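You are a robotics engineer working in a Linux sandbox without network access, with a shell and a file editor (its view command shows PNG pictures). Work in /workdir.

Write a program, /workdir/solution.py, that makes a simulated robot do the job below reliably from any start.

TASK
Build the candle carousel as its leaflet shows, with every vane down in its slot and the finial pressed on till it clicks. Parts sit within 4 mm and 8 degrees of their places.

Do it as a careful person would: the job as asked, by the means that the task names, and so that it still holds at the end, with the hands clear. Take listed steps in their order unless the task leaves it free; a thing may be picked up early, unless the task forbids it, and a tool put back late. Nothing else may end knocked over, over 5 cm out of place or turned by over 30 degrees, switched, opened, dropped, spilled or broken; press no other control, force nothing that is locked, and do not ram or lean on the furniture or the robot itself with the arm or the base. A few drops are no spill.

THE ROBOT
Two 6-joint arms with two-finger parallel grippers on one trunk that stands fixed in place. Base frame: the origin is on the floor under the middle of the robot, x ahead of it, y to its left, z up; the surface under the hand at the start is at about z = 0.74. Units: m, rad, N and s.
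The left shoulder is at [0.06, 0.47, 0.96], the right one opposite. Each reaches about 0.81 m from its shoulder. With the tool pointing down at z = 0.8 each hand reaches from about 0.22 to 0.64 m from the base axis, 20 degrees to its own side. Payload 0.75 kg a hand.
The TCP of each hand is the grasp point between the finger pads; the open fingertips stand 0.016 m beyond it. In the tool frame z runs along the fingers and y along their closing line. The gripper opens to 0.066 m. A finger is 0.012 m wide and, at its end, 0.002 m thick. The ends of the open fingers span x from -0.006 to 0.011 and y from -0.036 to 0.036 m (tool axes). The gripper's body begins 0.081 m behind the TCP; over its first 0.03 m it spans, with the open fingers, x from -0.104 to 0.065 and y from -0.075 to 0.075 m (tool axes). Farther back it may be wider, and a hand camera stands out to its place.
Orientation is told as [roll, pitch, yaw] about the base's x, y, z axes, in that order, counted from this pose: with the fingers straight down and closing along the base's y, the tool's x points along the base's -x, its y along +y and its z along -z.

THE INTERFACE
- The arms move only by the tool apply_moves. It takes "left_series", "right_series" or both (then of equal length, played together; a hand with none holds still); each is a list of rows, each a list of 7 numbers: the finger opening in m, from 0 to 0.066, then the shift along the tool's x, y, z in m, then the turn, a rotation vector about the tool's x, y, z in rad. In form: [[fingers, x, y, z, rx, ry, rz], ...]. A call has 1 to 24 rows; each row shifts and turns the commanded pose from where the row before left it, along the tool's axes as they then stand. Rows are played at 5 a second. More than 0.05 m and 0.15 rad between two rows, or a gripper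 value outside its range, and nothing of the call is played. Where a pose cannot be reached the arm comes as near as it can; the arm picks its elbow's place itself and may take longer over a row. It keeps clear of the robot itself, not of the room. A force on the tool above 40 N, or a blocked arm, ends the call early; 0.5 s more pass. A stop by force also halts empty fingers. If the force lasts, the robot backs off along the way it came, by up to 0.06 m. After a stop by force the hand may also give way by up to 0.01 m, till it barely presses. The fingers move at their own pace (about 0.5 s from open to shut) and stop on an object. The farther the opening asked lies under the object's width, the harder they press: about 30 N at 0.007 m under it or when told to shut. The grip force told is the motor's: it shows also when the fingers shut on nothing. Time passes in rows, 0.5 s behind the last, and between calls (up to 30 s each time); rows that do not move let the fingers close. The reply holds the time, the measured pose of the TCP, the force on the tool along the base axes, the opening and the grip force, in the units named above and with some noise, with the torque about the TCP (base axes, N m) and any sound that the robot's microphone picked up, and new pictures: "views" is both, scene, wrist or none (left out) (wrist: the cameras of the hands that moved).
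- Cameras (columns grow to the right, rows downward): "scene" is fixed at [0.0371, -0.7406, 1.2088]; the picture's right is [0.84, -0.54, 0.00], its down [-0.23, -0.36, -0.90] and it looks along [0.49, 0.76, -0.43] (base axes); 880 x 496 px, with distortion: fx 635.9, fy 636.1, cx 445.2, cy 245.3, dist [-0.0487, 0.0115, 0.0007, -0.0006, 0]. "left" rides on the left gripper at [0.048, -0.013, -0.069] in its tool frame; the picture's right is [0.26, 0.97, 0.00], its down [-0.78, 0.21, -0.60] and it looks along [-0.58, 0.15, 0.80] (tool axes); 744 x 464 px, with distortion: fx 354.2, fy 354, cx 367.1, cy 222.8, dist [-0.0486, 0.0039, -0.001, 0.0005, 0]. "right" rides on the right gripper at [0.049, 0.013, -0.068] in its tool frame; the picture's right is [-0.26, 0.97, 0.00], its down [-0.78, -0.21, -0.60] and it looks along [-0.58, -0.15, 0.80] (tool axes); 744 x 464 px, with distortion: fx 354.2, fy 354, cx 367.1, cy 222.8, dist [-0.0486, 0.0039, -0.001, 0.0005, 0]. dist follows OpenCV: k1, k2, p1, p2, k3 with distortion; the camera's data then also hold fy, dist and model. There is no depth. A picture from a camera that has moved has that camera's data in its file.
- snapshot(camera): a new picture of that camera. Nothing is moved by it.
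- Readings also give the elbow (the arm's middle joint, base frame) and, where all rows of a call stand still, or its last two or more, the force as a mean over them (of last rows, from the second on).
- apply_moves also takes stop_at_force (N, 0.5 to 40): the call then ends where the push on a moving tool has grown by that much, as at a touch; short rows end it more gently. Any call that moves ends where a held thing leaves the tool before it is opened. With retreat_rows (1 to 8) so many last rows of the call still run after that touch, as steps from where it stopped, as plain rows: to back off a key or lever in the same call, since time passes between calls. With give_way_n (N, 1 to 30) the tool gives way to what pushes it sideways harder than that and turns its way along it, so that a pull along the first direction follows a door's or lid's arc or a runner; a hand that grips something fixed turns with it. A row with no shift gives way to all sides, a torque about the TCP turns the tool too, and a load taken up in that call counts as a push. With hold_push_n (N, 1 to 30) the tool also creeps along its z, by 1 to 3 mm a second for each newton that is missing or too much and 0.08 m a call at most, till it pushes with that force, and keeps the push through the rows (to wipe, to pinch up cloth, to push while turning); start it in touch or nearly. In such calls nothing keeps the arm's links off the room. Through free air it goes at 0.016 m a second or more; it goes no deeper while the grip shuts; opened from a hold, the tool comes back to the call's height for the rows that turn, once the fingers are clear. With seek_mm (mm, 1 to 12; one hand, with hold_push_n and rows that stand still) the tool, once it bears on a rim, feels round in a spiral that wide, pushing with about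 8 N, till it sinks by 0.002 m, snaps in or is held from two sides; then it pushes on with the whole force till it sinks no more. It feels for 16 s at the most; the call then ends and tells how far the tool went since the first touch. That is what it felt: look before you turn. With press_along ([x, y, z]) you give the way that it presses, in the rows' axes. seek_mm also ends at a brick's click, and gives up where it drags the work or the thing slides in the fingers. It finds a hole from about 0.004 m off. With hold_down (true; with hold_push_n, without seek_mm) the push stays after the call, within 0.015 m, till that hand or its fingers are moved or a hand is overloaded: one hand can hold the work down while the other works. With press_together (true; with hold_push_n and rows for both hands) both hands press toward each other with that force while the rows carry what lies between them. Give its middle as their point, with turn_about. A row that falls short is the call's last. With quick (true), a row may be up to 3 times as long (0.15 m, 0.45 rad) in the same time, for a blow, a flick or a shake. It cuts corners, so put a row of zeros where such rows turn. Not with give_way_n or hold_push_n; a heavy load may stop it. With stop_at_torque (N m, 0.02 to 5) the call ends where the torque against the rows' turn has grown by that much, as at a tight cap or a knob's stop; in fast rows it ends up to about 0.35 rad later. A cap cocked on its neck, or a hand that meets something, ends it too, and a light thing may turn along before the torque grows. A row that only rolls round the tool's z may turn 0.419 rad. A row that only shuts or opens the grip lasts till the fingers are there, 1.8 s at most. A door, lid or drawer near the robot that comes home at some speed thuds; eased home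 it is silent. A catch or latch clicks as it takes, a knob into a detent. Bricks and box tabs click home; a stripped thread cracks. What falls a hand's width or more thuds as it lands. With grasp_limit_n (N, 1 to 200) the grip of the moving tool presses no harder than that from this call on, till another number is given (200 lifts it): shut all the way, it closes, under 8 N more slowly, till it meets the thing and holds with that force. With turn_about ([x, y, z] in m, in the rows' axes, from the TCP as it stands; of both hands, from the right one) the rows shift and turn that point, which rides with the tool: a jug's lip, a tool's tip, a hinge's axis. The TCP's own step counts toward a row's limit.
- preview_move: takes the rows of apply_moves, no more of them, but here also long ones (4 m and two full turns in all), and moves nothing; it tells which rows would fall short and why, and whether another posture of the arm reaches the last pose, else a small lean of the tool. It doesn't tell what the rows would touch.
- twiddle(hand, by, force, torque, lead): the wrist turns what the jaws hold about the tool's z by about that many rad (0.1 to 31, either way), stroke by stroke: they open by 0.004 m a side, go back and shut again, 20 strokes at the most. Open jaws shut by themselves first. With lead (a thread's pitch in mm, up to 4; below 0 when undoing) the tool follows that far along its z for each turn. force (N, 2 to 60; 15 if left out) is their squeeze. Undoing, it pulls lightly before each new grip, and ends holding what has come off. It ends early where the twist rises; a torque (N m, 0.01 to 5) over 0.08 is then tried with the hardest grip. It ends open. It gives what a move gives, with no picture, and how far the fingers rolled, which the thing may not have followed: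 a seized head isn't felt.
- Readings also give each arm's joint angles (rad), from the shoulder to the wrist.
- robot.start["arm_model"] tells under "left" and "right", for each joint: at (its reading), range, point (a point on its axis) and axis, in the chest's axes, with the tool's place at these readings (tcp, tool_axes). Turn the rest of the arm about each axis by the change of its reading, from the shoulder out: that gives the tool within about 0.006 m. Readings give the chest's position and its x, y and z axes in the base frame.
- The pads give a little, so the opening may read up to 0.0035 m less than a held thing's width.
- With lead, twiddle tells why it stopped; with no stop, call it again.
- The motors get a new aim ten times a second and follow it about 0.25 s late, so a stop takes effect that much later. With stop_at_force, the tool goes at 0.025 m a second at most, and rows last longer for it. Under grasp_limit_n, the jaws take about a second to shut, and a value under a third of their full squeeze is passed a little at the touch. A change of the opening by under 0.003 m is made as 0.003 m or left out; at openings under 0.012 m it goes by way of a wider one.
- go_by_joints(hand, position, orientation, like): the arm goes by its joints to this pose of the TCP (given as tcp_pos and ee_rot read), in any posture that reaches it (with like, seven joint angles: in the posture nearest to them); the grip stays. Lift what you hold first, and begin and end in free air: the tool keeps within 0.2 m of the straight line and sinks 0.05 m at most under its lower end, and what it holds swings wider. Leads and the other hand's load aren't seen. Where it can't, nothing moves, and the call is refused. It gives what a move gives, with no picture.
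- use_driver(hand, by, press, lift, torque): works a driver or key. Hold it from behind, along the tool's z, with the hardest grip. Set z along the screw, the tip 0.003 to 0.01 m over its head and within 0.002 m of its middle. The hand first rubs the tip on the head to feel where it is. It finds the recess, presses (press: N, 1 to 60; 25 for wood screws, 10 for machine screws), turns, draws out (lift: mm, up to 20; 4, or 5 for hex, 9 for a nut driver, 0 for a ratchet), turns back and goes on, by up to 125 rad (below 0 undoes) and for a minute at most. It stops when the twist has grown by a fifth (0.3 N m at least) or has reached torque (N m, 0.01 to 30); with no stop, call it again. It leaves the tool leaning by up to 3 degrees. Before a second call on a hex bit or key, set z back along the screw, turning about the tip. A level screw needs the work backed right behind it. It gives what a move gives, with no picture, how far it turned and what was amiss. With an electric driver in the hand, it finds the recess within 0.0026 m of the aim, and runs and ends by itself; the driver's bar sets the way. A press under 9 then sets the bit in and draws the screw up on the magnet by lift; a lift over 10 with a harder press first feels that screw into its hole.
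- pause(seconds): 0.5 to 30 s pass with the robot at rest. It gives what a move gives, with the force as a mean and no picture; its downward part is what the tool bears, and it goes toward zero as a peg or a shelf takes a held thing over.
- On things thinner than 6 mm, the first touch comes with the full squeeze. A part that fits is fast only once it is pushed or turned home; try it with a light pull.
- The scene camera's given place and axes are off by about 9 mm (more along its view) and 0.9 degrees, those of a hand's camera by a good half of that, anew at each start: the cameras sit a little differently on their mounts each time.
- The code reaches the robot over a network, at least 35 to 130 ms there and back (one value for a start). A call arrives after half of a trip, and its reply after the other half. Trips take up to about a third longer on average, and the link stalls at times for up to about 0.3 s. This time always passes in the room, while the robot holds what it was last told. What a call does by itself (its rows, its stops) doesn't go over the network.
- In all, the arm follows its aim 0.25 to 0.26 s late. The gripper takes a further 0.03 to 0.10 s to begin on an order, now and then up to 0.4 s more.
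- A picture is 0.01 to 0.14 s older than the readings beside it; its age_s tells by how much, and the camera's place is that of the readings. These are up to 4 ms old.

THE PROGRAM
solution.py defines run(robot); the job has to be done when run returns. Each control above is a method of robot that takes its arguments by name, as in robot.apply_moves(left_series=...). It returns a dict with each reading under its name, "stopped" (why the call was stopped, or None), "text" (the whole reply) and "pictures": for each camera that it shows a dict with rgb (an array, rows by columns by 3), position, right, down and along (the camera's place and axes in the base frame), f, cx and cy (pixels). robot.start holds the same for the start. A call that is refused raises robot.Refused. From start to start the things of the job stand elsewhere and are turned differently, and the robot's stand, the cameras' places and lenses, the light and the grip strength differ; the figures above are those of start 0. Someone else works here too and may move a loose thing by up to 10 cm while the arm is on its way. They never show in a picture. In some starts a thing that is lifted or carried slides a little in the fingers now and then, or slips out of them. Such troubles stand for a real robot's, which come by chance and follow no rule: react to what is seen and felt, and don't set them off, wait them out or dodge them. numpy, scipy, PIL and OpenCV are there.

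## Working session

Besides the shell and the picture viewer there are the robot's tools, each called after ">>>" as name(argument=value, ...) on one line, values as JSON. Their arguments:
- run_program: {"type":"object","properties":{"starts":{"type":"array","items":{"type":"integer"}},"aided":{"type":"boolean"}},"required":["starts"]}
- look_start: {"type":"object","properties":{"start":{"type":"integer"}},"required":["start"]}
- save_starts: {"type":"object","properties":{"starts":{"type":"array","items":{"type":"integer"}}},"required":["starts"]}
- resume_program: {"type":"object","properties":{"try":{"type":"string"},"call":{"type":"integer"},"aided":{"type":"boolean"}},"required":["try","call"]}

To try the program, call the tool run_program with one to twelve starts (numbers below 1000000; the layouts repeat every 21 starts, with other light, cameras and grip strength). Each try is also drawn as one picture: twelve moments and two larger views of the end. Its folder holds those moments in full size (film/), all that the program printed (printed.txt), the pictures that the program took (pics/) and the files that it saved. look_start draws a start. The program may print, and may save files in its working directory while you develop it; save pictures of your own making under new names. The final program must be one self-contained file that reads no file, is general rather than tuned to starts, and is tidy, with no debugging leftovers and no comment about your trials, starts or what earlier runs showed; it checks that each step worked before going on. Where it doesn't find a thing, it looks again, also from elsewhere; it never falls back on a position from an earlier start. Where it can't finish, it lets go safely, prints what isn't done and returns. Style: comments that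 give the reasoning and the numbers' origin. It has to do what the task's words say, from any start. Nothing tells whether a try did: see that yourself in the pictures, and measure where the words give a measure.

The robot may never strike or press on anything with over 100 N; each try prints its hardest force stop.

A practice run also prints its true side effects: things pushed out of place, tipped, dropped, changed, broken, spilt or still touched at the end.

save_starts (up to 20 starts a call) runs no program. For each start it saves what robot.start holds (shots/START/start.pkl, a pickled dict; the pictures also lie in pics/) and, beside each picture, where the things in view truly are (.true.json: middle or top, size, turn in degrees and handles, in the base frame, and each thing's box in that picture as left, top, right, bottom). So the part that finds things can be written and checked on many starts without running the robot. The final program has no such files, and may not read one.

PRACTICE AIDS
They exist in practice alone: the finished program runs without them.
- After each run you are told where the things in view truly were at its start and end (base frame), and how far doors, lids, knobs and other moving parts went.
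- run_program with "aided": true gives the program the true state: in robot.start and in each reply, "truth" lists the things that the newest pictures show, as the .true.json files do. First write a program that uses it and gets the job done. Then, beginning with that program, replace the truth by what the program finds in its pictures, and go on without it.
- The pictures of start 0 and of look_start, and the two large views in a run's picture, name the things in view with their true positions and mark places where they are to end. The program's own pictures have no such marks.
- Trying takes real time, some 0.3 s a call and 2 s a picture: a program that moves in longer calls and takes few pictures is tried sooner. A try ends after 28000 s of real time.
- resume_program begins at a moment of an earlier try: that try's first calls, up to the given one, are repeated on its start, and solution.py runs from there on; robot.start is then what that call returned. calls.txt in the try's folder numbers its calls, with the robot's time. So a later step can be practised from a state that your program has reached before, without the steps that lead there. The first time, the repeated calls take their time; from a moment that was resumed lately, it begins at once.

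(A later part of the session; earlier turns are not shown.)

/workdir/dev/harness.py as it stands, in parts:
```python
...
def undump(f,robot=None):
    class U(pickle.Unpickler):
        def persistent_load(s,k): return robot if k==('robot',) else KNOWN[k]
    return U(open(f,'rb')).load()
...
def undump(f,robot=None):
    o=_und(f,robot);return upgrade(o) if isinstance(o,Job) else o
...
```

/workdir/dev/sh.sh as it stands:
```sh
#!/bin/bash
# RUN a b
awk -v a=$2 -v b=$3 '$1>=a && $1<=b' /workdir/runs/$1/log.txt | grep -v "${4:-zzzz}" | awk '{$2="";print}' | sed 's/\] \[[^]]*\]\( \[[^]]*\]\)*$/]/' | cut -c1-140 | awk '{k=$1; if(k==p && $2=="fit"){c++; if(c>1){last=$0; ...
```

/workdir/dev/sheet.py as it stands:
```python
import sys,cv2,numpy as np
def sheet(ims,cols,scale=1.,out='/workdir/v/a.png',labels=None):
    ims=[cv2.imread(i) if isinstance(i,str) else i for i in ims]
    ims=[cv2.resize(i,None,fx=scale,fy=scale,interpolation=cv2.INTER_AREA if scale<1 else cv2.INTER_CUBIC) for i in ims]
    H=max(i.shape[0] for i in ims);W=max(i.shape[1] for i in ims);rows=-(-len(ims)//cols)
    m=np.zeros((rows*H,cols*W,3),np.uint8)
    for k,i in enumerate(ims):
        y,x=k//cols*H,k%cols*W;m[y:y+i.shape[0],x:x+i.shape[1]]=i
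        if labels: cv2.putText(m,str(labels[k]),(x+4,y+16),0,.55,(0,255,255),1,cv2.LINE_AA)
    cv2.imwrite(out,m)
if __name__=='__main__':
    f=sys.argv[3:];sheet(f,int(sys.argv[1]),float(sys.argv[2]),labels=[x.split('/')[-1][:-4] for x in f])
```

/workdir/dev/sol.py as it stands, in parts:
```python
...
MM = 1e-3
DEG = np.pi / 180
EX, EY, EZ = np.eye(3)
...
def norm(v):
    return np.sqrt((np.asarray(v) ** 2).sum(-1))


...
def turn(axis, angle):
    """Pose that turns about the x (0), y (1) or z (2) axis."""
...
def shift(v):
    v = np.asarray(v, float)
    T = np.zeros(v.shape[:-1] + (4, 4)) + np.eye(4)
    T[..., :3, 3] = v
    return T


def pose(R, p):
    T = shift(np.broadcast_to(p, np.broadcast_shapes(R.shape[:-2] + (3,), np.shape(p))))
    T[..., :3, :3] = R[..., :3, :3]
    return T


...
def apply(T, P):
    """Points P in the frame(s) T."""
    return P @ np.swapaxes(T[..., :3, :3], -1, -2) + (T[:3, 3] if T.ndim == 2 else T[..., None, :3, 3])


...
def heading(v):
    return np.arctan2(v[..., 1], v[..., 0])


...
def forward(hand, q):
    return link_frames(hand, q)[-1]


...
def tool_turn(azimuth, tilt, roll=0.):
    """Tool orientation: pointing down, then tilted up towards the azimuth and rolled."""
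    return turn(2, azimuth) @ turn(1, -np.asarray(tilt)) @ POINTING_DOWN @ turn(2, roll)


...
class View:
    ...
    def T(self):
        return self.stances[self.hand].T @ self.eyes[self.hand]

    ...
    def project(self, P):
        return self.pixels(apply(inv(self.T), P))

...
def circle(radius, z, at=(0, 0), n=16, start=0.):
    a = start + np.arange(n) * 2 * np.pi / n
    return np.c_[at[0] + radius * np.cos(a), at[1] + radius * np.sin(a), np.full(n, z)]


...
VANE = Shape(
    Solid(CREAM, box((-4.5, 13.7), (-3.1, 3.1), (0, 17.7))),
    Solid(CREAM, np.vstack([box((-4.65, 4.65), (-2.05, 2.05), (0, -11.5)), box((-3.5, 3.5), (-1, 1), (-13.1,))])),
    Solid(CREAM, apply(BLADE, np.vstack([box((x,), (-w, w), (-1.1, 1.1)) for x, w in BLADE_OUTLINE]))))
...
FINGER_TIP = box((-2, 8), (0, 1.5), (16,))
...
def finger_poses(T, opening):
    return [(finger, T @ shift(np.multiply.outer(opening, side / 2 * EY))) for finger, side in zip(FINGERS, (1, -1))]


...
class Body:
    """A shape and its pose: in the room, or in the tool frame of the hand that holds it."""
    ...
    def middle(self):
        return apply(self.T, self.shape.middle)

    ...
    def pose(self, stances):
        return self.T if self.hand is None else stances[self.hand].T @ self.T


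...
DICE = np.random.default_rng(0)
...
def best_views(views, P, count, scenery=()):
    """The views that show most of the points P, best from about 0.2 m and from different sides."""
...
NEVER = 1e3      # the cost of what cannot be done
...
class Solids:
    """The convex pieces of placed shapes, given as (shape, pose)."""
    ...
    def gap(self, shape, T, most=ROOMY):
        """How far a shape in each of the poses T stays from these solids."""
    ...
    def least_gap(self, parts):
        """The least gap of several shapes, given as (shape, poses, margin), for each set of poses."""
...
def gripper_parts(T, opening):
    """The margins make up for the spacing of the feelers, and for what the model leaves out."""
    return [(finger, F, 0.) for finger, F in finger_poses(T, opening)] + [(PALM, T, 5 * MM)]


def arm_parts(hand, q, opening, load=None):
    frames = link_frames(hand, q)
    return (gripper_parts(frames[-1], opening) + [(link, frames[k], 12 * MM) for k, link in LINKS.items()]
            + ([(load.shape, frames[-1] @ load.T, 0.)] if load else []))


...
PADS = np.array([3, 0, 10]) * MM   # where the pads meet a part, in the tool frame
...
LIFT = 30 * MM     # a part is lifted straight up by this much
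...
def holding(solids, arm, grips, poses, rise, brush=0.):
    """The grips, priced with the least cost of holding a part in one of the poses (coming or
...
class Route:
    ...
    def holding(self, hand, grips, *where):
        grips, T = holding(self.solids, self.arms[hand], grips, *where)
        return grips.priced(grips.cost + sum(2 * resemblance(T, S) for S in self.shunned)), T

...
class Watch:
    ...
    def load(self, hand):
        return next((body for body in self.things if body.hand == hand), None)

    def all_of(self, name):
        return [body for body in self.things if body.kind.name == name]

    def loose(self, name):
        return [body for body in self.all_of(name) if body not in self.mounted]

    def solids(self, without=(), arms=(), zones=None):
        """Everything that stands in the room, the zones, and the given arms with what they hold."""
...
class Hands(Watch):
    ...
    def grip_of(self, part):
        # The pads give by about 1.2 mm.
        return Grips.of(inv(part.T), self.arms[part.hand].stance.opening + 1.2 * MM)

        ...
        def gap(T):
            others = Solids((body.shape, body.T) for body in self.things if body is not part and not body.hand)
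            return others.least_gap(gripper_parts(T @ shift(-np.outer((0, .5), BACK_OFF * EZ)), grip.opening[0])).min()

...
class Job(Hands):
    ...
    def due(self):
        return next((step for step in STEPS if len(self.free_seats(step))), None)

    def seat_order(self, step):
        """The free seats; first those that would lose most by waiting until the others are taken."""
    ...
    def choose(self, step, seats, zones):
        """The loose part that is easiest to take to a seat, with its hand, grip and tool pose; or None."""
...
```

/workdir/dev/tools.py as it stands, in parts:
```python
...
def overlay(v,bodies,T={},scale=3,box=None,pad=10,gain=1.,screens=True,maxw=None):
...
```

```bash
cd /workdir; for f in runs/0{26,29,30}_start*/log.txt; do grep -A4 "is not where it was" $f | grep "detect" | head -3 | while read l; do n=$(echo $l | awk '{print $1}'); echo "${f:5:11} $(awk -v n=$n '$1<n && / pick /' $f | tail -1 | cut -c1-78) => $(echo $l | cut -d' ' -f5- | cut -c1-70)"; done; done | sed 's/  */ /g'; cat > dev/t_h.py <<'EOF'
from harness import *
d='/workdir/runs/030_start71/'
fs=sorted(glob.glob(d+'ck_*'))
for f in fs:
    if 490<int(f[-8:-4])<545:
        j=undump(f)
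        for b in j.all_of('hub'): print(f[-8:-4],b.T[:3,3]*1e3,heading(b.T[:3,0])/DEG%60,b.T[2,2])
EOF
./py dev/t_h.py
```

```text
026_start22 621 1417 pick vane left [296.3 435.4 813.4] up [-0.9 -0.5 0.1] w 6.2 cost 0 => fini 0.80 [235.3 373.1 754. ] up 0.11 vane 0.96 [200.5 214.8 749.7] up
026_start23 723 1666 pick vane left [664.8 214.6 752. ] up [-0.3 -0.3 0.9] w 6.2 cost 0 => vane 0.92 [654.4 213. 744.9] up 0.35 missing []
026_start32 455 1107 pick taper right [ 250.8 -339.8 765.3] up [0. 0.3 0.9] w 12.8 cos => tape 0.99 [ 250.7 -341.4 750.1] up 1.00 missing []
029_start49 267 629 pick beam left [283.8 -0.9 748.7] up [-0. -0. 1.] w 22.0 cost 2.1 => beam 0.80 [353.4 22.2 748.3] up 1.00 missing []
029_start51 303 757 pick post left [ 371. -143. 747.] up [-0. -0. 1.] w 15.0 cost 0.1 => missing ['post']
029_start51 303 757 pick post left [ 371. -143. 747.] up [-0. -0. 1.] w 15.0 cost 0.1 => post 0.90 [ 374.5 -139.1 747. ] up 1.00 missing []
029_start51 1284 3097 pick vane left [239.2 243.7 760.7] up [-0. 0.5 -0.8] w 6.2 cost 0 => missing v
029_start55 177 482 pick vane left [658.4 108.3 745.3] up [ 0.2 -1. -0. ] w 2.2 cost 3 => missing v
029_start55 177 482 pick vane left [658.4 108.3 745.3] up [ 0.2 -1. -0. ] w 2.2 cost 3 => missing v
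029_start55 177 482 pick vane left [658.4 108.3 745.3] up [ 0.2 -1. -0. ] w 2.2 cost 3 => missing v
029_start61 94 273 pick platter right [ 668.4 -189.5 746.4] up [-0.1 -0. 1. ] w 6.0 => plat 0.95 [ 651.4 -184.3 748.9] up 1.00 missing []
029_start61 920 2223 pick taper right [339.7 56.5 755.1] up [0.3 1. 0. ] w 12.8 cost 9 => tape 0.97 [415.9 61.2 753.8] up 0.01 missing []
029_start61 1074 2602 pick vane left [327.2 362.6 760.7] up [-0.1 -0.5 0.9] w 6.2 cost 1 => missing v
030_start67 1084 2343 pick vane left [343.1 205.5 756.1] up [-0. -0.7 0.7] w 6.2 cost 0 => vane 0.90 [345.2 191.4 750.2] up 0.13 missing []
030_start67 1358 2960 pick vane left [501.8 168. 754.8] up [-0.1 -0.8 0.6] w 17.7 cost => vane 0.93 [498.7 168.4 749.9] up 0.13 missing []
030_start71 507 1188 pick hub right [ 385. -343.5 746.6] up [0.2 0.1 1. ] w 54.0 cost => hub 0.93 [ 432.4 -382.7 740.2] up 1.00 missing []
030_start72 872 2068 pick vane left [399.7 286.5 768.8] up [-0. 0. 1.] w 6.2 cost 1.5 => missing v
030_start72 872 2068 pick vane left [399.7 286.5 768.8] up [-0. 0. 1.] w 6.2 cost 1.5 => missing v
030_start72 872 2068 pick vane left [399.7 286.5 768.8] up [-0. 0. 1.] w 6.2 cost 1.5 => missing v
0507 [ 385.  -343.5  746.6] 47.310987952134774 0.976772650322935
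0529 [ 432.4 -382.7  740.2] 14.888902571315484 1.0
0544 [11.9  0.3 17.1] 20.274720286214432 -0.6975593526319838
```

```bash
cd /workdir; sed -n 1003,1017p runs/030_start72/calls.txt | tr '\n' ';'; cat > dev/t_h.py <<'EOF'
from harness import *
d='/workdir/runs/029_start49/'
for f in sorted(glob.glob(d+'ck_*')):
    if 260<int(f[-8:-4])<295:
        j=undump(f)
        for b in j.all_of('beam'): print(f[-8:-4],b.T[:3,3]*1e3,heading(b.T[:3,1])/DEG%180,b.hand)
d='/workdir/runs/030_start72/'
M=pickle.load(open(d+'moves.pkl','rb'));job=undump(d+'ck_1077.pkl')
tower=Solids((b.shape,b.T) for b in job.mounted)
np.set_printoptions(precision=2)
for m in M:
    if m['n'] in (1012,):
        h=m['h'];off=job.arms[h].offsets;q=np.vstack([m['q0'],m['path']])+off
        G=np.array([tower.gap(s,T,.08)*1e3 for s,T,_ in arm_parts(h,q,.066)]).T
        for i in range(0,len(q),3): print(i,q[i],(forward(h,q[i])[:3,3]*1e3).round(),G[i].round())
EOF
./py dev/t_h.py
```

```text
1003 2435.4 s snapshot;1004 2440.9 s apply_moves;1005 2441.0 s snapshot;1006 2443.7 s apply_moves;1007 2443.8 s snapshot;1008 2449.3 s apply_moves;1009 2450.1 s apply_moves;1010 2450.2 s snapshot;1011 2455.8 s apply_moves;1012 2457.6 s apply_moves;1013 2457.7 s snapshot;1014 2463.2 s apply_moves;1015 2468.6 s apply_moves;1016 2470.4 s apply_moves;1017 2470.5 s snapshot;0267 [283.8  -0.9 748.7] 88.98205389357123 None
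0284 [353.4  22.2 748.3] 91.70277887891206 None
0 [ 0.57  0.57  1.47  0.37  0.79 -0.88] [ 490. -134.  861.] [32. 50. 48. 80. 80.]
3 [ 0.56  0.56  1.47  0.34  0.87 -0.56] [ 480. -145.  861.] [31. 80. 50. 80. 80.]
6 [ 0.55  0.56  1.47  0.31  0.96 -0.2 ] [ 469. -158.  861.] [32. 80. 53. 80. 80.]
9 [0.54 0.55 1.47 0.28 1.05 0.16] [ 459. -172.  862.] [32. 80. 53. 80. 80.]
12 [0.55 0.59 1.4  0.24 1.13 0.41] [ 462. -173.  862.] [33. 80. 50. 80. 80.]
15 [0.55 0.64 1.3  0.2  1.22 0.7 ] [ 468. -174.  861.] [30. 80. 47. 80. 80.]
18 [0.56 0.69 1.21 0.15 1.32 1.  ] [ 473. -176.  861.] [29. 80. 42. 80. 80.]
21 [0.57 0.74 1.12 0.11 1.41 1.29] [ 479. -179.  862.] [29. 80. 41. 80. 80.]
24 [0.57 0.79 1.02 0.06 1.51 1.59] [ 483. -183.  863.] [42. 80. 39. 80. 80.]
27 [0.58 0.83 0.95 0.02 1.58 1.82] [ 487. -187.  864.] [49. 80. 35. 80. 80.]
```

```bash
cd /workdir; dev/sh.sh 030_start68 1010 1290 'fit' | cut -c1-150 | grep -v "forget\|fingers l [1-9]" | head -90
```

```text
1012  settle l 7 0.45 [ 0.2 -0.3 0.4]
1015  sink 10.6 [-0.3 -0.1 -9.9] F [-0.3 0.4 -0.4]
1018  straight l [-0.5 0.1 0.9] F [-2.7 1.5 0. ] o 1.3
1022  straight l [-0.7 -1. -0.5] F [ 0.6 0.3 -1.3] o 13.3
1024  mounted vane [ 0.5 -0.1 0.6 -0.6 3.2 0.1] 0.89
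1024  pick vane left [221.1 383.5 760.3] up [-0. -0.6 0.8] w 6.2 cost 3.9 tilt 36 skew 0 at [ 1. 0. 12.5]
1032  straight l [5.1 0.6 4.1] F [ 6.2 5.8 19.8] o 11.8
1038  settle l 6 6.53 [4.9 0.3 4.3]
1041  straight l [ 0.8 1.6 -0.1] F [-4.1 1.4 -1.5] o 13.3
1041  TROUBLE the fingers did not get the vane ['bring', 'take', 'pick', 'grasp']
1059  detect 7 vane 0.96 [221.7 384.1 760.9] up 0.83 missing []
1059  pick vane left [221.7 384.1 760.9] up [-0.1 -0.6 0.8] w 6.2 cost 4.7 tilt 35 skew 0 at [ 1.3 0. 12.5]
1067  straight l [4.5 0.7 4.5] F [ 2.3 2.5 16.2] o 12.0
1073  settle l 6 6.50 [4.2 0.6 5. ]
1076  straight l [0.4 1.6 0.5] F [-2.5 1.5 -3.1] o 14.6
1076  TROUBLE the fingers did not get the vane ['bring', 'take', 'pick', 'grasp']
1090  detect 6 vane 0.95 [221.7 384.3 761.4] up 0.83 missing []
1090  pick vane left [221.7 384.3 761.4] up [-0.1 -0.6 0.8] w 6.2 cost 9.0 tilt 34 skew 0 at [ 2.5 0. 10. ]
1098  straight l [5.1 1.6 6.1] F [ 3.8 4.3 22.2] o 13.0
1104  settle l 6 7.72 [4.9 1.3 5.8]
1107  straight l [0.7 0.8 0.5] F [-5.2 1.9 -2.9] o 14.6
1107  TROUBLE the fingers did not get the vane ['bring', 'take', 'pick', 'grasp']
1121  detect 6 vane 0.94 [221. 384.3 761.6] up 0.83 missing []
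1121  pick vane left [221. 384.3 761.6] up [-0.1 -0.6 0.8] w 6.2 cost 10.2 tilt 30 skew 9 at [ 2.5 0. 10. ]
1129  ! apply_moves stopped in row 12 (left hand): the force on the tool passed its limit at 44 N (the readings are from after the stop); th
1132  straight l [0.6 0. 0.1] F [ 3.8 -0.4 -3.4] o 16.2
1132  TROUBLE stopped in row 12 (left hand): the force on the tool passed its limit at 44 N (the readings are from after the stop); the comm
1146  detect 6 vane 0.96 [221.2 383.7 761.3] up 0.83 missing []
1146  pick vane left [221.2 383.7 761.3] up [-0. -0.6 0.8] w 6.2 cost 12.3 tilt 34 skew 0 at [ 2.5 0. 10. ]
1154  straight l [4.1 1.1 6.3] F [-1.5 5.4 24.6] o 13.0
1160  settle l 6 7.62 [4.1 0.8 6.3]
1163  straight l [1.1 0. 1.3] F [ 3.1 -0.1 -0.6] o 15.0
1163  TROUBLE the fingers did not get the vane ['bring', 'take', 'pick', 'grasp']
1180  detect 6 vane 0.93 [221. 383.6 761.1] up 0.82 missing []
1180  pick vane left [221. 383.6 761.1] up [-0. -0.6 0.8] w 6.2 cost 9.9 tilt 35 skew 0 at [ 1.1 0. 10. ]
1188  straight l [4. 2.7 5.3] F [ 3.2 9.3 22.2] o 13.1
1194  settle l 6 6.97 [3.9 2. 5.4]
1197  straight l [-0.4 1.2 -0.3] F [ 0.3 0.4 -4.4] o 15.0
1197  TROUBLE the fingers did not get the vane ['bring', 'take', 'pick', 'grasp']
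1212  detect 6 vane 0.91 [220.9 383.2 761.1] up 0.83 missing []
1212  pick vane left [220.9 383.2 761.1] up [-0. -0.6 0.8] w 6.2 cost 13.7 tilt 33 skew 12 at [ 2.5 0. 10. ]
1221  straight l [4.4 0.7 6.6] F [ 3.5 3.3 23.5] o 14.7
1227  settle l 6 8.07 [4.3 0.3 6.8]
1230  straight l [-0.1 -0.8 -0.4] F [ 0.3 0. -2.1] o 17.0
1230  TROUBLE the fingers did not get the vane ['bring', 'take', 'pick', 'grasp']
1245  detect 6 vane 0.95 [220.3 383. 760.7] up 0.82 missing []
1245  pick vane left [220.3 383. 760.7] up [-0. -0.6 0.8] w 36.4 cost 5.2 tilt 33 skew 0 at [66.5 -0.4 12.7]
1253  straight l [-0.8 1.6 -0.8] F [-2. 2.8 -2.5] o 45.0
1255  settle l 2 0.57 [ 0. -0.5 -0. ]
1256  fingers l 0.0->35.0 28.0
1257  straight l [-0.4 -1. -1. ] F [ 6.3 -3.8 -2.3] o 35.0
1258  handover left [ 338.6 -162.6 887.3] w 2.2 at [32.1 -0.9 11.4]
1261  fingers r 66.0->65.4 0.0
1265  fingers r 19.0->19.2 0.0
1272  settle r 3 3.45 [-1.5 -2.3 -2.1]
1273  straight r [-1.9 -1.8 -1.8] F [-6.9 -4.2 -2.4] o 19.2
1276  settle r 3 3.54 [-2.4 -1.1 -2.4]
1277  fingers r 19.2->19.2 0.2
1278  straight r [-1.1 -1.6 -0.9] F [5.9 3.6 0.1] o 19.2
1278  TROUBLE the fingers did not get the vane ['bring', 'hand_over', 'grasp']
1278  put down vane left
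1283  straight l [-0. -0.6 -1. ] F [-1.3 2.4 -1.8] o 35.0
1285  straight l [ 0. 0.8 -1.3] F [ 1.6 0.1 -1.5] o 44.0
1285  TROUBLE the vane could not be taken to its place in that grip ['bring']
```

```bash
cd /workdir; cat src/75_grips.py src/80_plan.py
```

```text
# ---------------------------------------------------------------------------------------------
# Ways to hold the parts
# ---------------------------------------------------------------------------------------------

BACK_OFF = 25 * MM    # how far the open fingers come and go along their own length
PADS = np.array([3, 0, 10]) * MM   # where the pads meet a part, in the tool frame


def resemblance(A, B):
    """1 for equal tool poses, falling to 0 at about 23 mm or 35 degrees between them."""
    return np.maximum(1 - norm(norm((A - B)[..., :3, :] * (1, 0, 1, 30))) / .7, 0)


class Grips:
    """Poses of the tool in a part's frame: `G` as it holds the part and `open_at` before the fingers
    shut. Each has the width between the pads, the opening with which they come, and a cost."""

    def __init__(self, G, open_at, width, opening, cost):
        self.G, self.open_at, self.width, self.opening, self.cost = G, open_at, width, opening, cost

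    @classmethod
    def of(cls, G, width, cost=0.):
        G = np.reshape(G, (-1, 4, 4))
        width, cost = (np.broadcast_to(a, len(G)) for a in (width, cost))
        # Openings under 12 mm are not set directly; 4 mm a side are well beyond the arm's scatter.
        return cls(G, G, width, np.clip(width + 8 * MM, 13 * MM, OPEN), cost)

    @classmethod
    def joined(cls, sets):
        return cls(*map(np.concatenate, zip(*[vars(grips).values() for grips in sets])))

    def __len__(self):
        return len(self.G)

    def __getitem__(self, index):
        return Grips(*[a[np.atleast_1d(index)] for a in vars(self).values()])

    def turned(self, turns):
        """Each grip after each of the turns of the part."""
        return Grips(*[(turns @ a[:, None]).reshape(-1, 4, 4) if a.ndim > 1 else a.repeat(len(turns))
                       for a in vars(self).values()])

    def widened(self, by):
        return Grips(self.G, self.open_at, self.width, np.minimum(self.opening + by, OPEN), self.cost)

    def priced(self, cost):
        return Grips(self.G, self.open_at, self.width, self.opening, np.minimum(cost, NEVER))

    def best(self, count):
        """The cheapest ones, but not many that are alike."""
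        chosen, costs = [], self.cost.copy()
        while len(chosen) < count and costs.min(initial=NEVER) < NEVER:
            chosen.append(costs.argmin())
            costs = np.maximum(costs, self.cost + 3 * resemblance(self.G, self.G[chosen[-1]]))
            costs[chosen] = NEVER
        return self[np.array(chosen, int)]

    def room(self, shape):
        """How near the part comes to the open fingers on their way in."""
        part = Solids([(shape, np.eye(4))])
        return np.min([part.least_gap(gripper_parts(self.open_at @ shift(-back * BACK_OFF * EZ), self.opening))
                       for back in (0, .5, 1)], 0)

    def skewed(self, count, most):
        """Grips that come up to so many degrees askew; a light part swings into line as the pads shut."""
        grips = self[DICE.integers(len(self), size=count)]
        skews = unit(DICE.normal(size=(count, 3)) * (1, .5, 1)) * DICE.uniform(8, most, (count, 1)) * DEG
        grips.open_at = grips.G @ shift(PADS) @ pose(rotation(skews), np.zeros(3)) @ shift(-PADS)
        grips.opening = np.minimum(grips.opening + DICE.uniform(.005, .03, count) * norm(skews), OPEN)
        grips.cost = grips.cost + .5 + 8 * norm(skews) ** 2
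        return grips


def pinches(point, width, cost, T=np.eye(4), sides=(0,), depths=(9,), step=7.5):
    """Grips that close on a point (mm) along the y axis of T, coming from all round that axis;
    `depths` are the point's z in the tool frame, where the fingers end at 16."""
    roll, side, depth = grid(np.arange(0, 360, step) * DEG, np.array(sides) * DEG, depths)
    G = shift(np.array(point) * MM) @ T @ turn(1, roll) @ turn(2, side) @ shift(-np.outer(depth, MM * EZ) - PADS * EX)
    return Grips.of(G, width * MM, cost + .15 * (depth - 9))


def grips_on(shape, *spots):
    """Those of the pinches in which nothing but the pads meets the part, even if they are a little off."""
    grips, part = Grips.joined(spots), Solids([(shape, np.eye(4))])
    grips, points = grips[grips.room(shape) > .9 * MM], np.vstack([shape.edges[:, :3], shape.skin[:, :3]])
    touch = np.zeros(len(grips))
    for off in np.array([(0, 0, 0), (0, 0, 2), (1, 0, 1), (-1, 0, 1)]) * MM:
        touch = np.minimum(touch, part.least_gap(gripper_parts(grips.G @ shift(off), grips.width)))
        for finger, poses in finger_poses(grips.G @ shift(off), grips.width):
            touch = np.minimum(touch, [finger.distance(apply(inv(T), points)).min() for T in poses])
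    return grips[touch > -.55 * MM]


BOTH = (0, 180)
ON_BLADE = pose(BLADE @ turn(0, 90 * DEG), np.zeros(3))
GRIPS = {
    'platter': grips_on(PLATTER, *[pinches((0, 0, z), 6, cost, turn(2, a * DEG), step=15)
                                   for z, cost in ((100, 0), (70, .2), (140, .6)) for a in range(0, 120, 15)]),
    'tree': grips_on(TREE, pinches((0, 0, 16.5), 26, 0, depths=(9, 12)), pinches((0, 0, 4.5), 16.8, 1, depths=(11.5,)),
                     pinches((0, 0, 28.5), 20.8, 2.5, depths=(11,)), pinches((0, 0, 40.5), 14.8, 3, depths=(11,))),
    'post': grips_on(POST, pinches((0, 0, 88), 15, .1), pinches((0, 0, 60), 15, 0), pinches((0, 0, 10), 24, 1)),
    'beam': grips_on(BEAM, *[pinches((0, y, 5), 22, y / 40, turn(2, 90 * DEG), BOTH, (11, 13)) for y in (0, 25, 50)]),
    'taper': grips_on(TAPER, *[pinches((0, 0, z), 12.8, cost, depths=(9, 12)) for z, cost in ((54, 0), (60, .4), (32, .1), (10, 1))]),
    'hub': grips_on(HUB, pinches((0, 0, 12), 54, 0, turn(2, 90 * DEG), BOTH)),
    'vane': grips_on(VANE, *[pinches((x, 0, 10.5), 6.2, cost, sides=BOTH, depths=(9.5, 12)) for x, cost in ((2.5, 0), (1, .2))],
                     pinches((0, 0, -6.5), 4.1, 1.5, sides=BOTH, depths=(11,), step=15),
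                     pinches((8.5, 0, 8.85), 17.7, 1.5, turn(0, 90 * DEG), BOTH, (13,), 15),
                     *[pinches((x, 0, 11.9), 2.2, x / 60, ON_BLADE, BOTH, (11,)) for x in (32, 50, 68)]),
    'finial': grips_on(FINIAL, pinches((0, 0, 30), 18.2, 0, depths=(10, 12.5)), pinches((0, 0, 5), 14.2, .5, depths=(12,))),
}
# More ways to get a vane off the table: by its blade's rim, by its block lengthwise, or from edge to edge.
RIM_GRIPS = grips_on(VANE, pinches((4.6, 0, 3), 18.2, 1.5, turn(2, 90 * DEG), BOTH, (11, 13), 15), *[
    pinches(apply(BLADE, np.array([x, side * y, 0])), 2.2, 1.5, ON_BLADE, BOTH, (11,), 15)
    for x, y in ((40, 5), (56, 8), (70, 11), (80, 0)) for side in {1, -np.sign(y) or 1}])
EDGE_GRIPS = grips_on(VANE, *[pinches((x, 0, 11.9), 2 * np.interp(x + 5, *BLADE_OUTLINE.T), 4.5, pose(BLADE, np.zeros(3)),
                                      BOTH, (11, 13.5), 15) for x in (24, 40, 56, 66)])
# ---------------------------------------------------------------------------------------------
# Planning: which hand takes a part how, and whether it has to change hands on its way
# ---------------------------------------------------------------------------------------------

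LIFT = 30 * MM     # a part is lifted straight up by this much
HOVER = 12 * MM    # and brought to this height above what it goes onto
HANDOVER = 3.      # the cost of changing hands


def holding(solids, arm, grips, poses, rise, brush=0.):
    """The grips, priced with the least cost of holding a part in one of the poses (coming or
    going with open fingers, and rising or sinking with the part); and the tool's poses then.
    The poses are the same for all grips, or one row of them for each."""
    T = poses @ grips.open_at[:, None]
    steps = [(0, 0), (0, 1), (1, 0), (.5, 0), (0, .5)]

    def posture(T, back, up):
        return inverse(arm.hand, shift(up * rise * EZ) @ T @ shift(-back * BACK_OFF * EZ))

    # The postures are judged first; a wrist that lies this low would put the palm into the table.
    costs = np.where(T[..., 2, 3] - .1 * T[..., 2, 2] > TABLE + .04, 0, NEVER)
    for back, up in steps[:3]:
        alive = costs < NEVER
        q = posture(T[alive], back, up)
        if back == up:
            there = np.zeros(costs.shape + (6,))
            there[alive] = q
        costs[alive] = np.maximum(costs[alive], awkwardness(arm, q) + NEVER * (abs(q - there[alive]).max(1) > .7))
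    # Then the clearances, for each grip only as long as it may still gain by another pose.
    order, totals = np.argsort(costs, 1), np.full(costs.shape, NEVER)
    for some in np.split(order, (2, 6, 16), axis=1):
        i, j = np.nonzero(np.take_along_axis(costs, some, 1) < totals.min(1, keepdims=True) - .3)
        j, gaps = some[i, j], np.full(len(i), ROOMY)
        for back, up in steps:
            opening = (grips.width if up else grips.opening)[i]
            gaps = np.minimum(gaps, solids.least_gap(arm_parts(arm.hand, posture(T[i, j], back, up), opening)))
            i, j, gaps = (a[tightness(gaps, brush) < NEVER] for a in (i, j, gaps))
        totals[i, j] = costs[i, j] + tightness(gaps, brush)
    return grips.priced(grips.cost + totals.min(1)), T[np.arange(len(T)), totals.argmin(1)]


def pair_costs(held, grips):
    """The cost of coming into each of the grips while the other hand has the part in `held`."""
    D = inv(held.G[0]) @ grips.G
    # The hands need room for their bodies; so they have to come from different sides.
    apart = np.arccos(np.clip(D[:, 2, 2], -1, 1))
    alive, gaps = np.nonzero(apart > 55 * DEG)[0], np.full(len(grips), ROOMY)
    giver = Solids((shape, T) for opening, back in ((held.width, 0), (held.opening, 0), (held.opening, BACK_OFF))
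                   for shape, T, _ in gripper_parts(shift(-back * EZ), opening[0]))
    for back in (0, BACK_OFF):
        parts = gripper_parts(D[alive] @ shift(-back * EZ), grips.opening[alive])
        gaps[alive] = np.minimum(gaps[alive], giver.least_gap(parts[::-1]))
        alive = alive[gaps[alive] > 2 * MM]
    costs = np.full(len(grips), NEVER)
    costs[alive] = tightness(gaps[alive] - 1.2 * MM) + grips.cost[alive] + held.cost[0] + HANDOVER
    return costs


class Route:
    """Plans the way of one part to one of the seats, past solids among which it isn't counted.
    Tool poses like the `shunned` ones, in which something has gone wrong, cost more. The table ends
    about at x = `edge`."""

    def __init__(self, arms, kind, solids, seats, depth, shunned, edge):
        self.arms, self.kind, self.solids, self.seats, self.rise = arms, kind, solids, seats, depth + HOVER
        self.shunned, self.edge = shunned, edge
        self.turns = kind.turns[::1 if kind.fold else 8]
        self.grips, self.known_ends, self.known_stands = GRIPS[kind.name], {}, {}

    def holding(self, hand, grips, *where):
        grips, T = holding(self.solids, self.arms[hand], grips, *where)
        return grips.priced(grips.cost + sum(2 * resemblance(T, S) for S in self.shunned)), T

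    def picks(self, hand, part, skew):
        """The best grips in which a hand can take the part up, coming up to so many degrees askew."""
        grips, poses = Grips.joined([self.grips] + [RIM_GRIPS] * (part.shape is VANE)), self.kind.alike(part.T)
        # What stands in a rack or on a peg cannot swing into line, and would jam.
        skewed = skew > 0 and not (part.shape in (VANE, TAPER, POST) and part.T[2, 2] > .97)
        found = [self.holding(hand, Grips.joined([grips] + [EDGE_GRIPS] * (skewed and part.shape is VANE)), poses, LIFT)[0]]
        for _ in range(4 * skewed):
            tried = self.holding(hand, grips.skewed(20000, skew), DICE.choice(poses, (20000, 1)), LIFT)[0]
            tried = tried[np.argsort(tried.cost)[:np.clip((tried.cost < NEVER).sum(), 1, 2000)]]
            found.append(tried.priced(tried.cost + NEVER * (tried.room(part.shape) < 2 * MM)))
            if found[-1].cost.min() < 3.5 or tried.cost.min() >= NEVER:
                break
        return Grips.joined(found).best(100)

    def tool_for(self, hand, grip, part):
        return self.holding(hand, grip, self.kind.alike(part.T), LIFT)[1][0]

    def mounting(self, hand, grips):
        # A part that is held far from its axis swivels between the pads at the least push.
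        costs = grips.cost + .5 * (norm((grips.G @ shift(PADS))[:, :2, 3]) / .045) ** 4
        # A cup behind the frame may lie at the end of the reach; there a finger may brush a post, which stands firm.
        return self.holding(hand, Grips.of(grips.G, grips.width, costs), self.kind.alike(self.seats), self.rise,
                            3.5 * MM * (self.kind.shape is TAPER))

    def ends(self, hand):
        """The best grips in which a hand can mount the part."""
        if hand not in self.known_ends:
            self.known_ends[hand] = self.mounting(hand, self.grips)[0].best(24)
        return self.known_ends[hand]

    def stands(self, hand):
        """Random tool poses in which a hand can hold out a part to the other one, with their costs."""
        if hand not in self.known_stands:
            side, n = np.sign(SHOULDER[hand][1]), 12000
            T = shift(DICE.uniform((self.edge + .06, -.22, .84), (.56, .22, 1.12), (n, 3))) @ tool_turn(
                side * DICE.uniform(-2.4, .3, n), np.arccos(DICE.uniform(-.6, 1, n)), DICE.uniform(-np.pi, np.pi, n))
            q, away = inverse(hand, T), inverse(hand, T @ shift(-BACK_OFF * EZ))
            # What slips from a low hold, well away from the table's edge, stays on the table.
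            costs = (awkwardness(self.arms[hand], np.array([q, away])).max(0) + 4 * (T[:, 2, 3] - .84)
                     + 12 * np.maximum(self.edge + .14 - T[:, 0, 3], 0))
            good = np.nonzero(costs < 2.5)[0]
            self.known_stands[hand] = T[good], costs[good]
        return self.known_stands[hand]

    def meeting(self, hand, held, taken):
        """The cost and the giver's tool pose for passing the part from one grip into another."""
        T, costs = self.stands(hand)
        U = T @ inv(held.G[0]) @ taken.G[0]
        q, p = inverse(hand, T), [inverse(OTHER[hand], U @ shift(-back * EZ)) for back in (0, BACK_OFF)]
        costs = costs + awkwardness(self.arms[OTHER[hand]], np.array(p)).max(0) + NEVER * (abs(p[0] - p[1]).max(1) > .5)
        order = np.argsort(costs)[:40]
        order = order[costs[order] < NEVER]
        load = Body(self.kind.shape, inv(held.G[0]))
        order = order[self.solids.least_gap(arm_parts(hand, q[order], held.opening[0], load)) >= ROOMY]
        order = order[self.solids.least_gap(arm_parts(OTHER[hand], p[0][order], taken.opening[0])) >= ROOMY]
        for k in order[:4]:
            giver, taker = arm_parts(hand, q[k], 0.), arm_parts(OTHER[hand], np.array(p)[:, k], 0.)
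            if min(Solids(part[:2] for part in giver[3:]).least_gap(taker).min(),
                   Solids(part[:2] for part in giver).least_gap(taker[3:]).min()) >= ROOMY:
                return costs[k], T[k]
        return NEVER, None

    def by_one_handover(self, hand, held):
        """Chains of grips with their costs, leaving out that of the meetings."""
        ends = self.ends(OTHER[hand]).turned(self.turns)
        costs = np.array([pair_costs(held[a], ends) for a in range(len(held))])
        for a, b in zip(*np.unravel_index(np.argsort(costs, None), costs.shape)):
            yield costs[a, b], (held[a], ends[b])

    def by_two_handovers(self, hand, held):
        turns, ends = self.turns, self.ends(hand).best(8)
        relay = self.grips.best(150 if self.kind.fold else 50).turned(turns)
        if len(ends):
            first, second = (np.array([pair_costs(grips[k], relay) for k in range(len(grips))]) for grips in (held, ends))
            first, second = (costs.reshape(len(costs), -1, len(turns)).swapaxes(0, 1) for costs in (first, second))
            total = first.min((1, 2)) + second.min((1, 2))
            for c in np.argsort(total):
                (a, s), (b, t) = (np.unravel_index(costs[c].argmin(), costs.shape[1:]) for costs in (first, second))
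                last = ends[b].turned(turns[None, s] @ inv(turns[t]))
                yield total[c], (held[a], relay[c * len(turns) + s], last)

    def plan(self, sources):
        """The cheapest way on from the grips that each hand has or can get.

        Gives the cost, the hand, its chain of grips and the giver's tool pose at the first handover."""
        best = NEVER, None, (), None
        for hand, held in sources.items():
            direct = held.priced(self.mounting(hand, held)[0].cost).best(1)
            if len(direct) and direct.cost[0] < best[0]:
                best = direct.cost[0], hand, (direct,), None
        for count, chains, most in ((1, self.by_one_handover, 16), (2, self.by_two_handovers, 8)):
            for hand, held in sources.items():
                if len(held) and held.cost.min() + count * (HANDOVER + 1) < best[0]:
                    for cost, chain in itertools.islice(chains(hand, held.best(most)), 60):
                        if cost + count >= best[0]:
                            break
                        meetings = []
                        for giver, a, b in zip((hand, OTHER[hand]), chain, chain[1:]):
                            if cost < best[0]:
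                                meetings.append(self.meeting(giver, a, b))
                                cost += meetings[-1][0]
                        if cost < best[0]:
                            best = cost, hand, chain, meetings[0][1]
        return best
```

```bash
cd /workdir; ls runs/030_start68/m_10[23]*; grep "^10[23]" runs/030_start68/log.txt | grep "fit l" | tail -5 | cut -c1-120; cat > dev/t_h.py <<'EOF'
from harness import *
from tools import overlay,sheet
d='/workdir/runs/030_start68/'
views,things,P,least=undump(d+'d_1059.pkl')
job=undump(d+'ck_1059.pkl');part=min(job.loose('vane'),key=lambda b:norm(b.middle[:2]-(.24,.38)))
step=job.due();ch=job.choose(step,job.seat_order(step)[0],job.zones);T=ch[3];g=ch[2]
fing=[Body(s,F) for s,F in finger_poses(T,g.opening[0])]
racks=job.all_of('racks')
print(job.solids([part]).least_gap(gripper_parts(T[None],g.opening[0])),T[:3,3],T[:3,2],T[:3,1],racks[0].T[:3,3],job.mat[0][:3,3])
ims=[];lab=[]
for v in best_views(views,apply(part.T,part.kind.marks),4):
    c=np.clip(v.project(part.T[None,:3,3])[0].astype(int),(120,90),(624,374))
    ims.append(overlay(v,[part]+racks+fing[:0],{},2.8,box=[c[0]-120,c[1]-90,c[0]+120,c[1]+90],gain=1.2));lab.append(v.hand)
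    for f in fing:
        for u in (v.project(apply(f.T,FINGER_TIP*MM))-(c-(120,90)))*2.8: cv2.circle(ims[-1],tuple(u.astype(int)),3,(0,255,0),-1)
sheet(ims,2,labels=lab)
EOF
./py dev/t_h.py
```

```text
runs/030_start68/m_1020.pkl
runs/030_start68/m_1024.pkl
runs/030_start68/m_1029.pkl
runs/030_start68/m_1031.pkl
1029 2371    fit l 1 vane 0.95/117 [-0.1 -0.  -0.1  1.  -0.1 -0.1]
1029 2371    fit l 1 vane 0.94/119 [ 0.   0.  -0.  -0.5  0.1 -0.2]
1031 2374    fit l 2 vane 0.96/240 [ 0.4  0.5  0.   0.3  0.  -0. ] [-0.2  0.3 -0.2]
1031 2374    fit l 1 vane 0.97/122 [ 0.   0.  -0.   0.1  0.   0. ]
1031 2374    fit l 2 racks 0.98/197 [ 1.3 -1.6  0.7 -0.   0.   0.2] [-0.8  0.7 -0.1]
[0.] [0.24 0.38 0.78] [-0.58 -0.05 -0.82] [ 0.76  0.34 -0.56] [0.43 0.08 0.75] [0.4  0.08 0.75]
```

View /workdir/v/a.png

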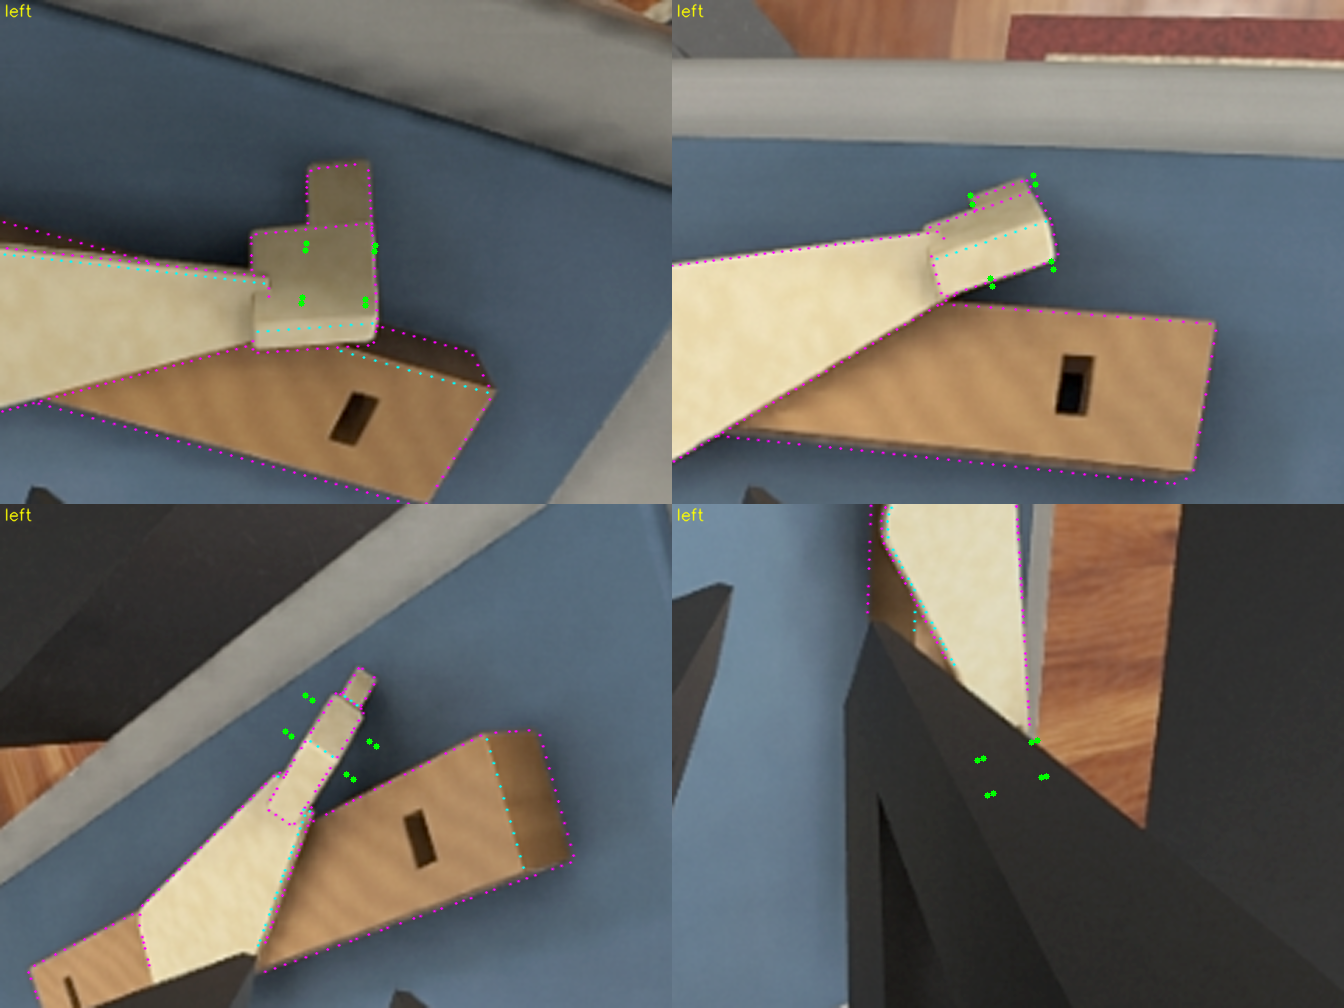

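```bash
cd /workdir; cat > dev/t_h.py <<'EOF'
from harness import *
import harness
harness.log=lambda *a,**k:None
for run,n in (('030_start65',1136),('030_start65',1581),('030_start65',1874),('030_start72',754),('030_start72',1094)):
    job=undump('/workdir/runs/%s/tr_%04d.pkl'%(run,n));part=job.load('left') or job.load('right');hand=part.hand
    self=job;rig,held,(mat,deep,wide),n=job.rig,job.grip_of(part),job.mat,1500
    print(run,part.kind.name,hand,'pads at',apply(held.G[0],PADS)*1e3,'tool z in part',held.G[0][:3,2],'x',held.G[0][:3,0],'rest up',job.rest[2,:3],'match %.2f'%part.match)
    others, solids = Solids((body.shape, body.T) for body in self.things if not body.hand), self.solids([part])
    pointing_down = tool_turn(0, DICE.uniform(.2, 1, n), DICE.uniform(-np.pi, np.pi, n)) @ part.T
    for drop, turned_so in itertools.product((0, 7 * MM), [np.eye(4), self.rest, pointing_down][part.shape is VANE:]):
        places = apply(mat, DICE.uniform(-1, 1, (n, 3)) * (deep - .05, wide - .05, 0))
        T = shift(places) @ pose(turn(2, DICE.uniform(-np.pi, np.pi, n)) @ turned_so, np.zeros(3)) @ shift(-part.shape.middle)
        T[:, 2, 3] += mat[2, 3] - apply(T, part.shape.corners)[..., 2].min(1)
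        gaps = others.gap(part.shape, T, .04);g2=solids.gap(part.shape, shift(.012 * EZ) @ T)
        free = (gaps > .012) & (g2 > 8 * MM)
        T = shift(drop * EZ) @ T[free]
        c=holding(solids, self.arms[hand], held[np.zeros(len(T),int)], T[:,None], LIFT)[0].cost if len(T) else []
        print('  ',drop,(gaps>.012).sum(),(g2>8*MM).sum(),free.sum(),'feasible',(np.array(c)<NEVER).sum())
EOF
./py dev/t_h.py
```

```text
030_start65 hub left pads at [ 1.8  0.9 10.6] tool z in part [ 0.7  0.4 -0.6] x [-0.5 -0.3 -0.8] rest up [-0.  0. -1.] match 0.72
   0 380 491 380 feasible 0
   0 376 507 376 feasible 0
   0 435 637 435 feasible 59
   0.007 342 464 342 feasible 5
   0.007 363 525 363 feasible 0
   0.007 443 659 443 feasible 53
030_start65 hub left pads at [ 2.   1.  12.5] tool z in part [ 0.7  0.4 -0.6] x [-0.5 -0.3 -0.8] rest up [-0.  0. -1.] match 0.74
   0 339 455 339 feasible 9
   0 364 508 364 feasible 0
   0 443 632 443 feasible 55
   0.007 362 487 362 feasible 12
   0.007 387 549 387 feasible 0
   0.007 476 671 476 feasible 72
030_start65 hub left pads at [ 2.2  1.1 12.7] tool z in part [ 0.7  0.4 -0.6] x [-0.5 -0.3 -0.8] rest up [-0.  0. -1.] match 0.52
   0 341 450 341 feasible 2
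   0 378 541 378 feasible 0
   0 462 645 462 feasible 53
   0.007 294 429 294 feasible 8
   0.007 376 548 376 feasible 0
   0.007 460 678 460 feasible 58
030_start72 vane left pads at [ 2.2  0.6 15.4] tool z in part [-0.3 -0.  -1. ] x [ 1.  -0.  -0.3] rest up [-0.  -0.5  0.9] match 0.68
   0 341 714 341 feasible 20
   0 538 811 537 feasible 64
   0.007 350 755 350 feasible 32
   0.007 524 791 524 feasible 105
030_start72 vane left pads at [ 0.1  0.3 13.6] tool z in part [ 0.5  0.  -0.9] x [ 0.9 -0.   0.5] rest up [ 0.  -0.8  0.6] match 0.88
   0 305 538 305 feasible 0
   0 459 745 459 feasible 61
   0.007 325 573 325 feasible 0
   0.007 478 712 478 feasible 69
```

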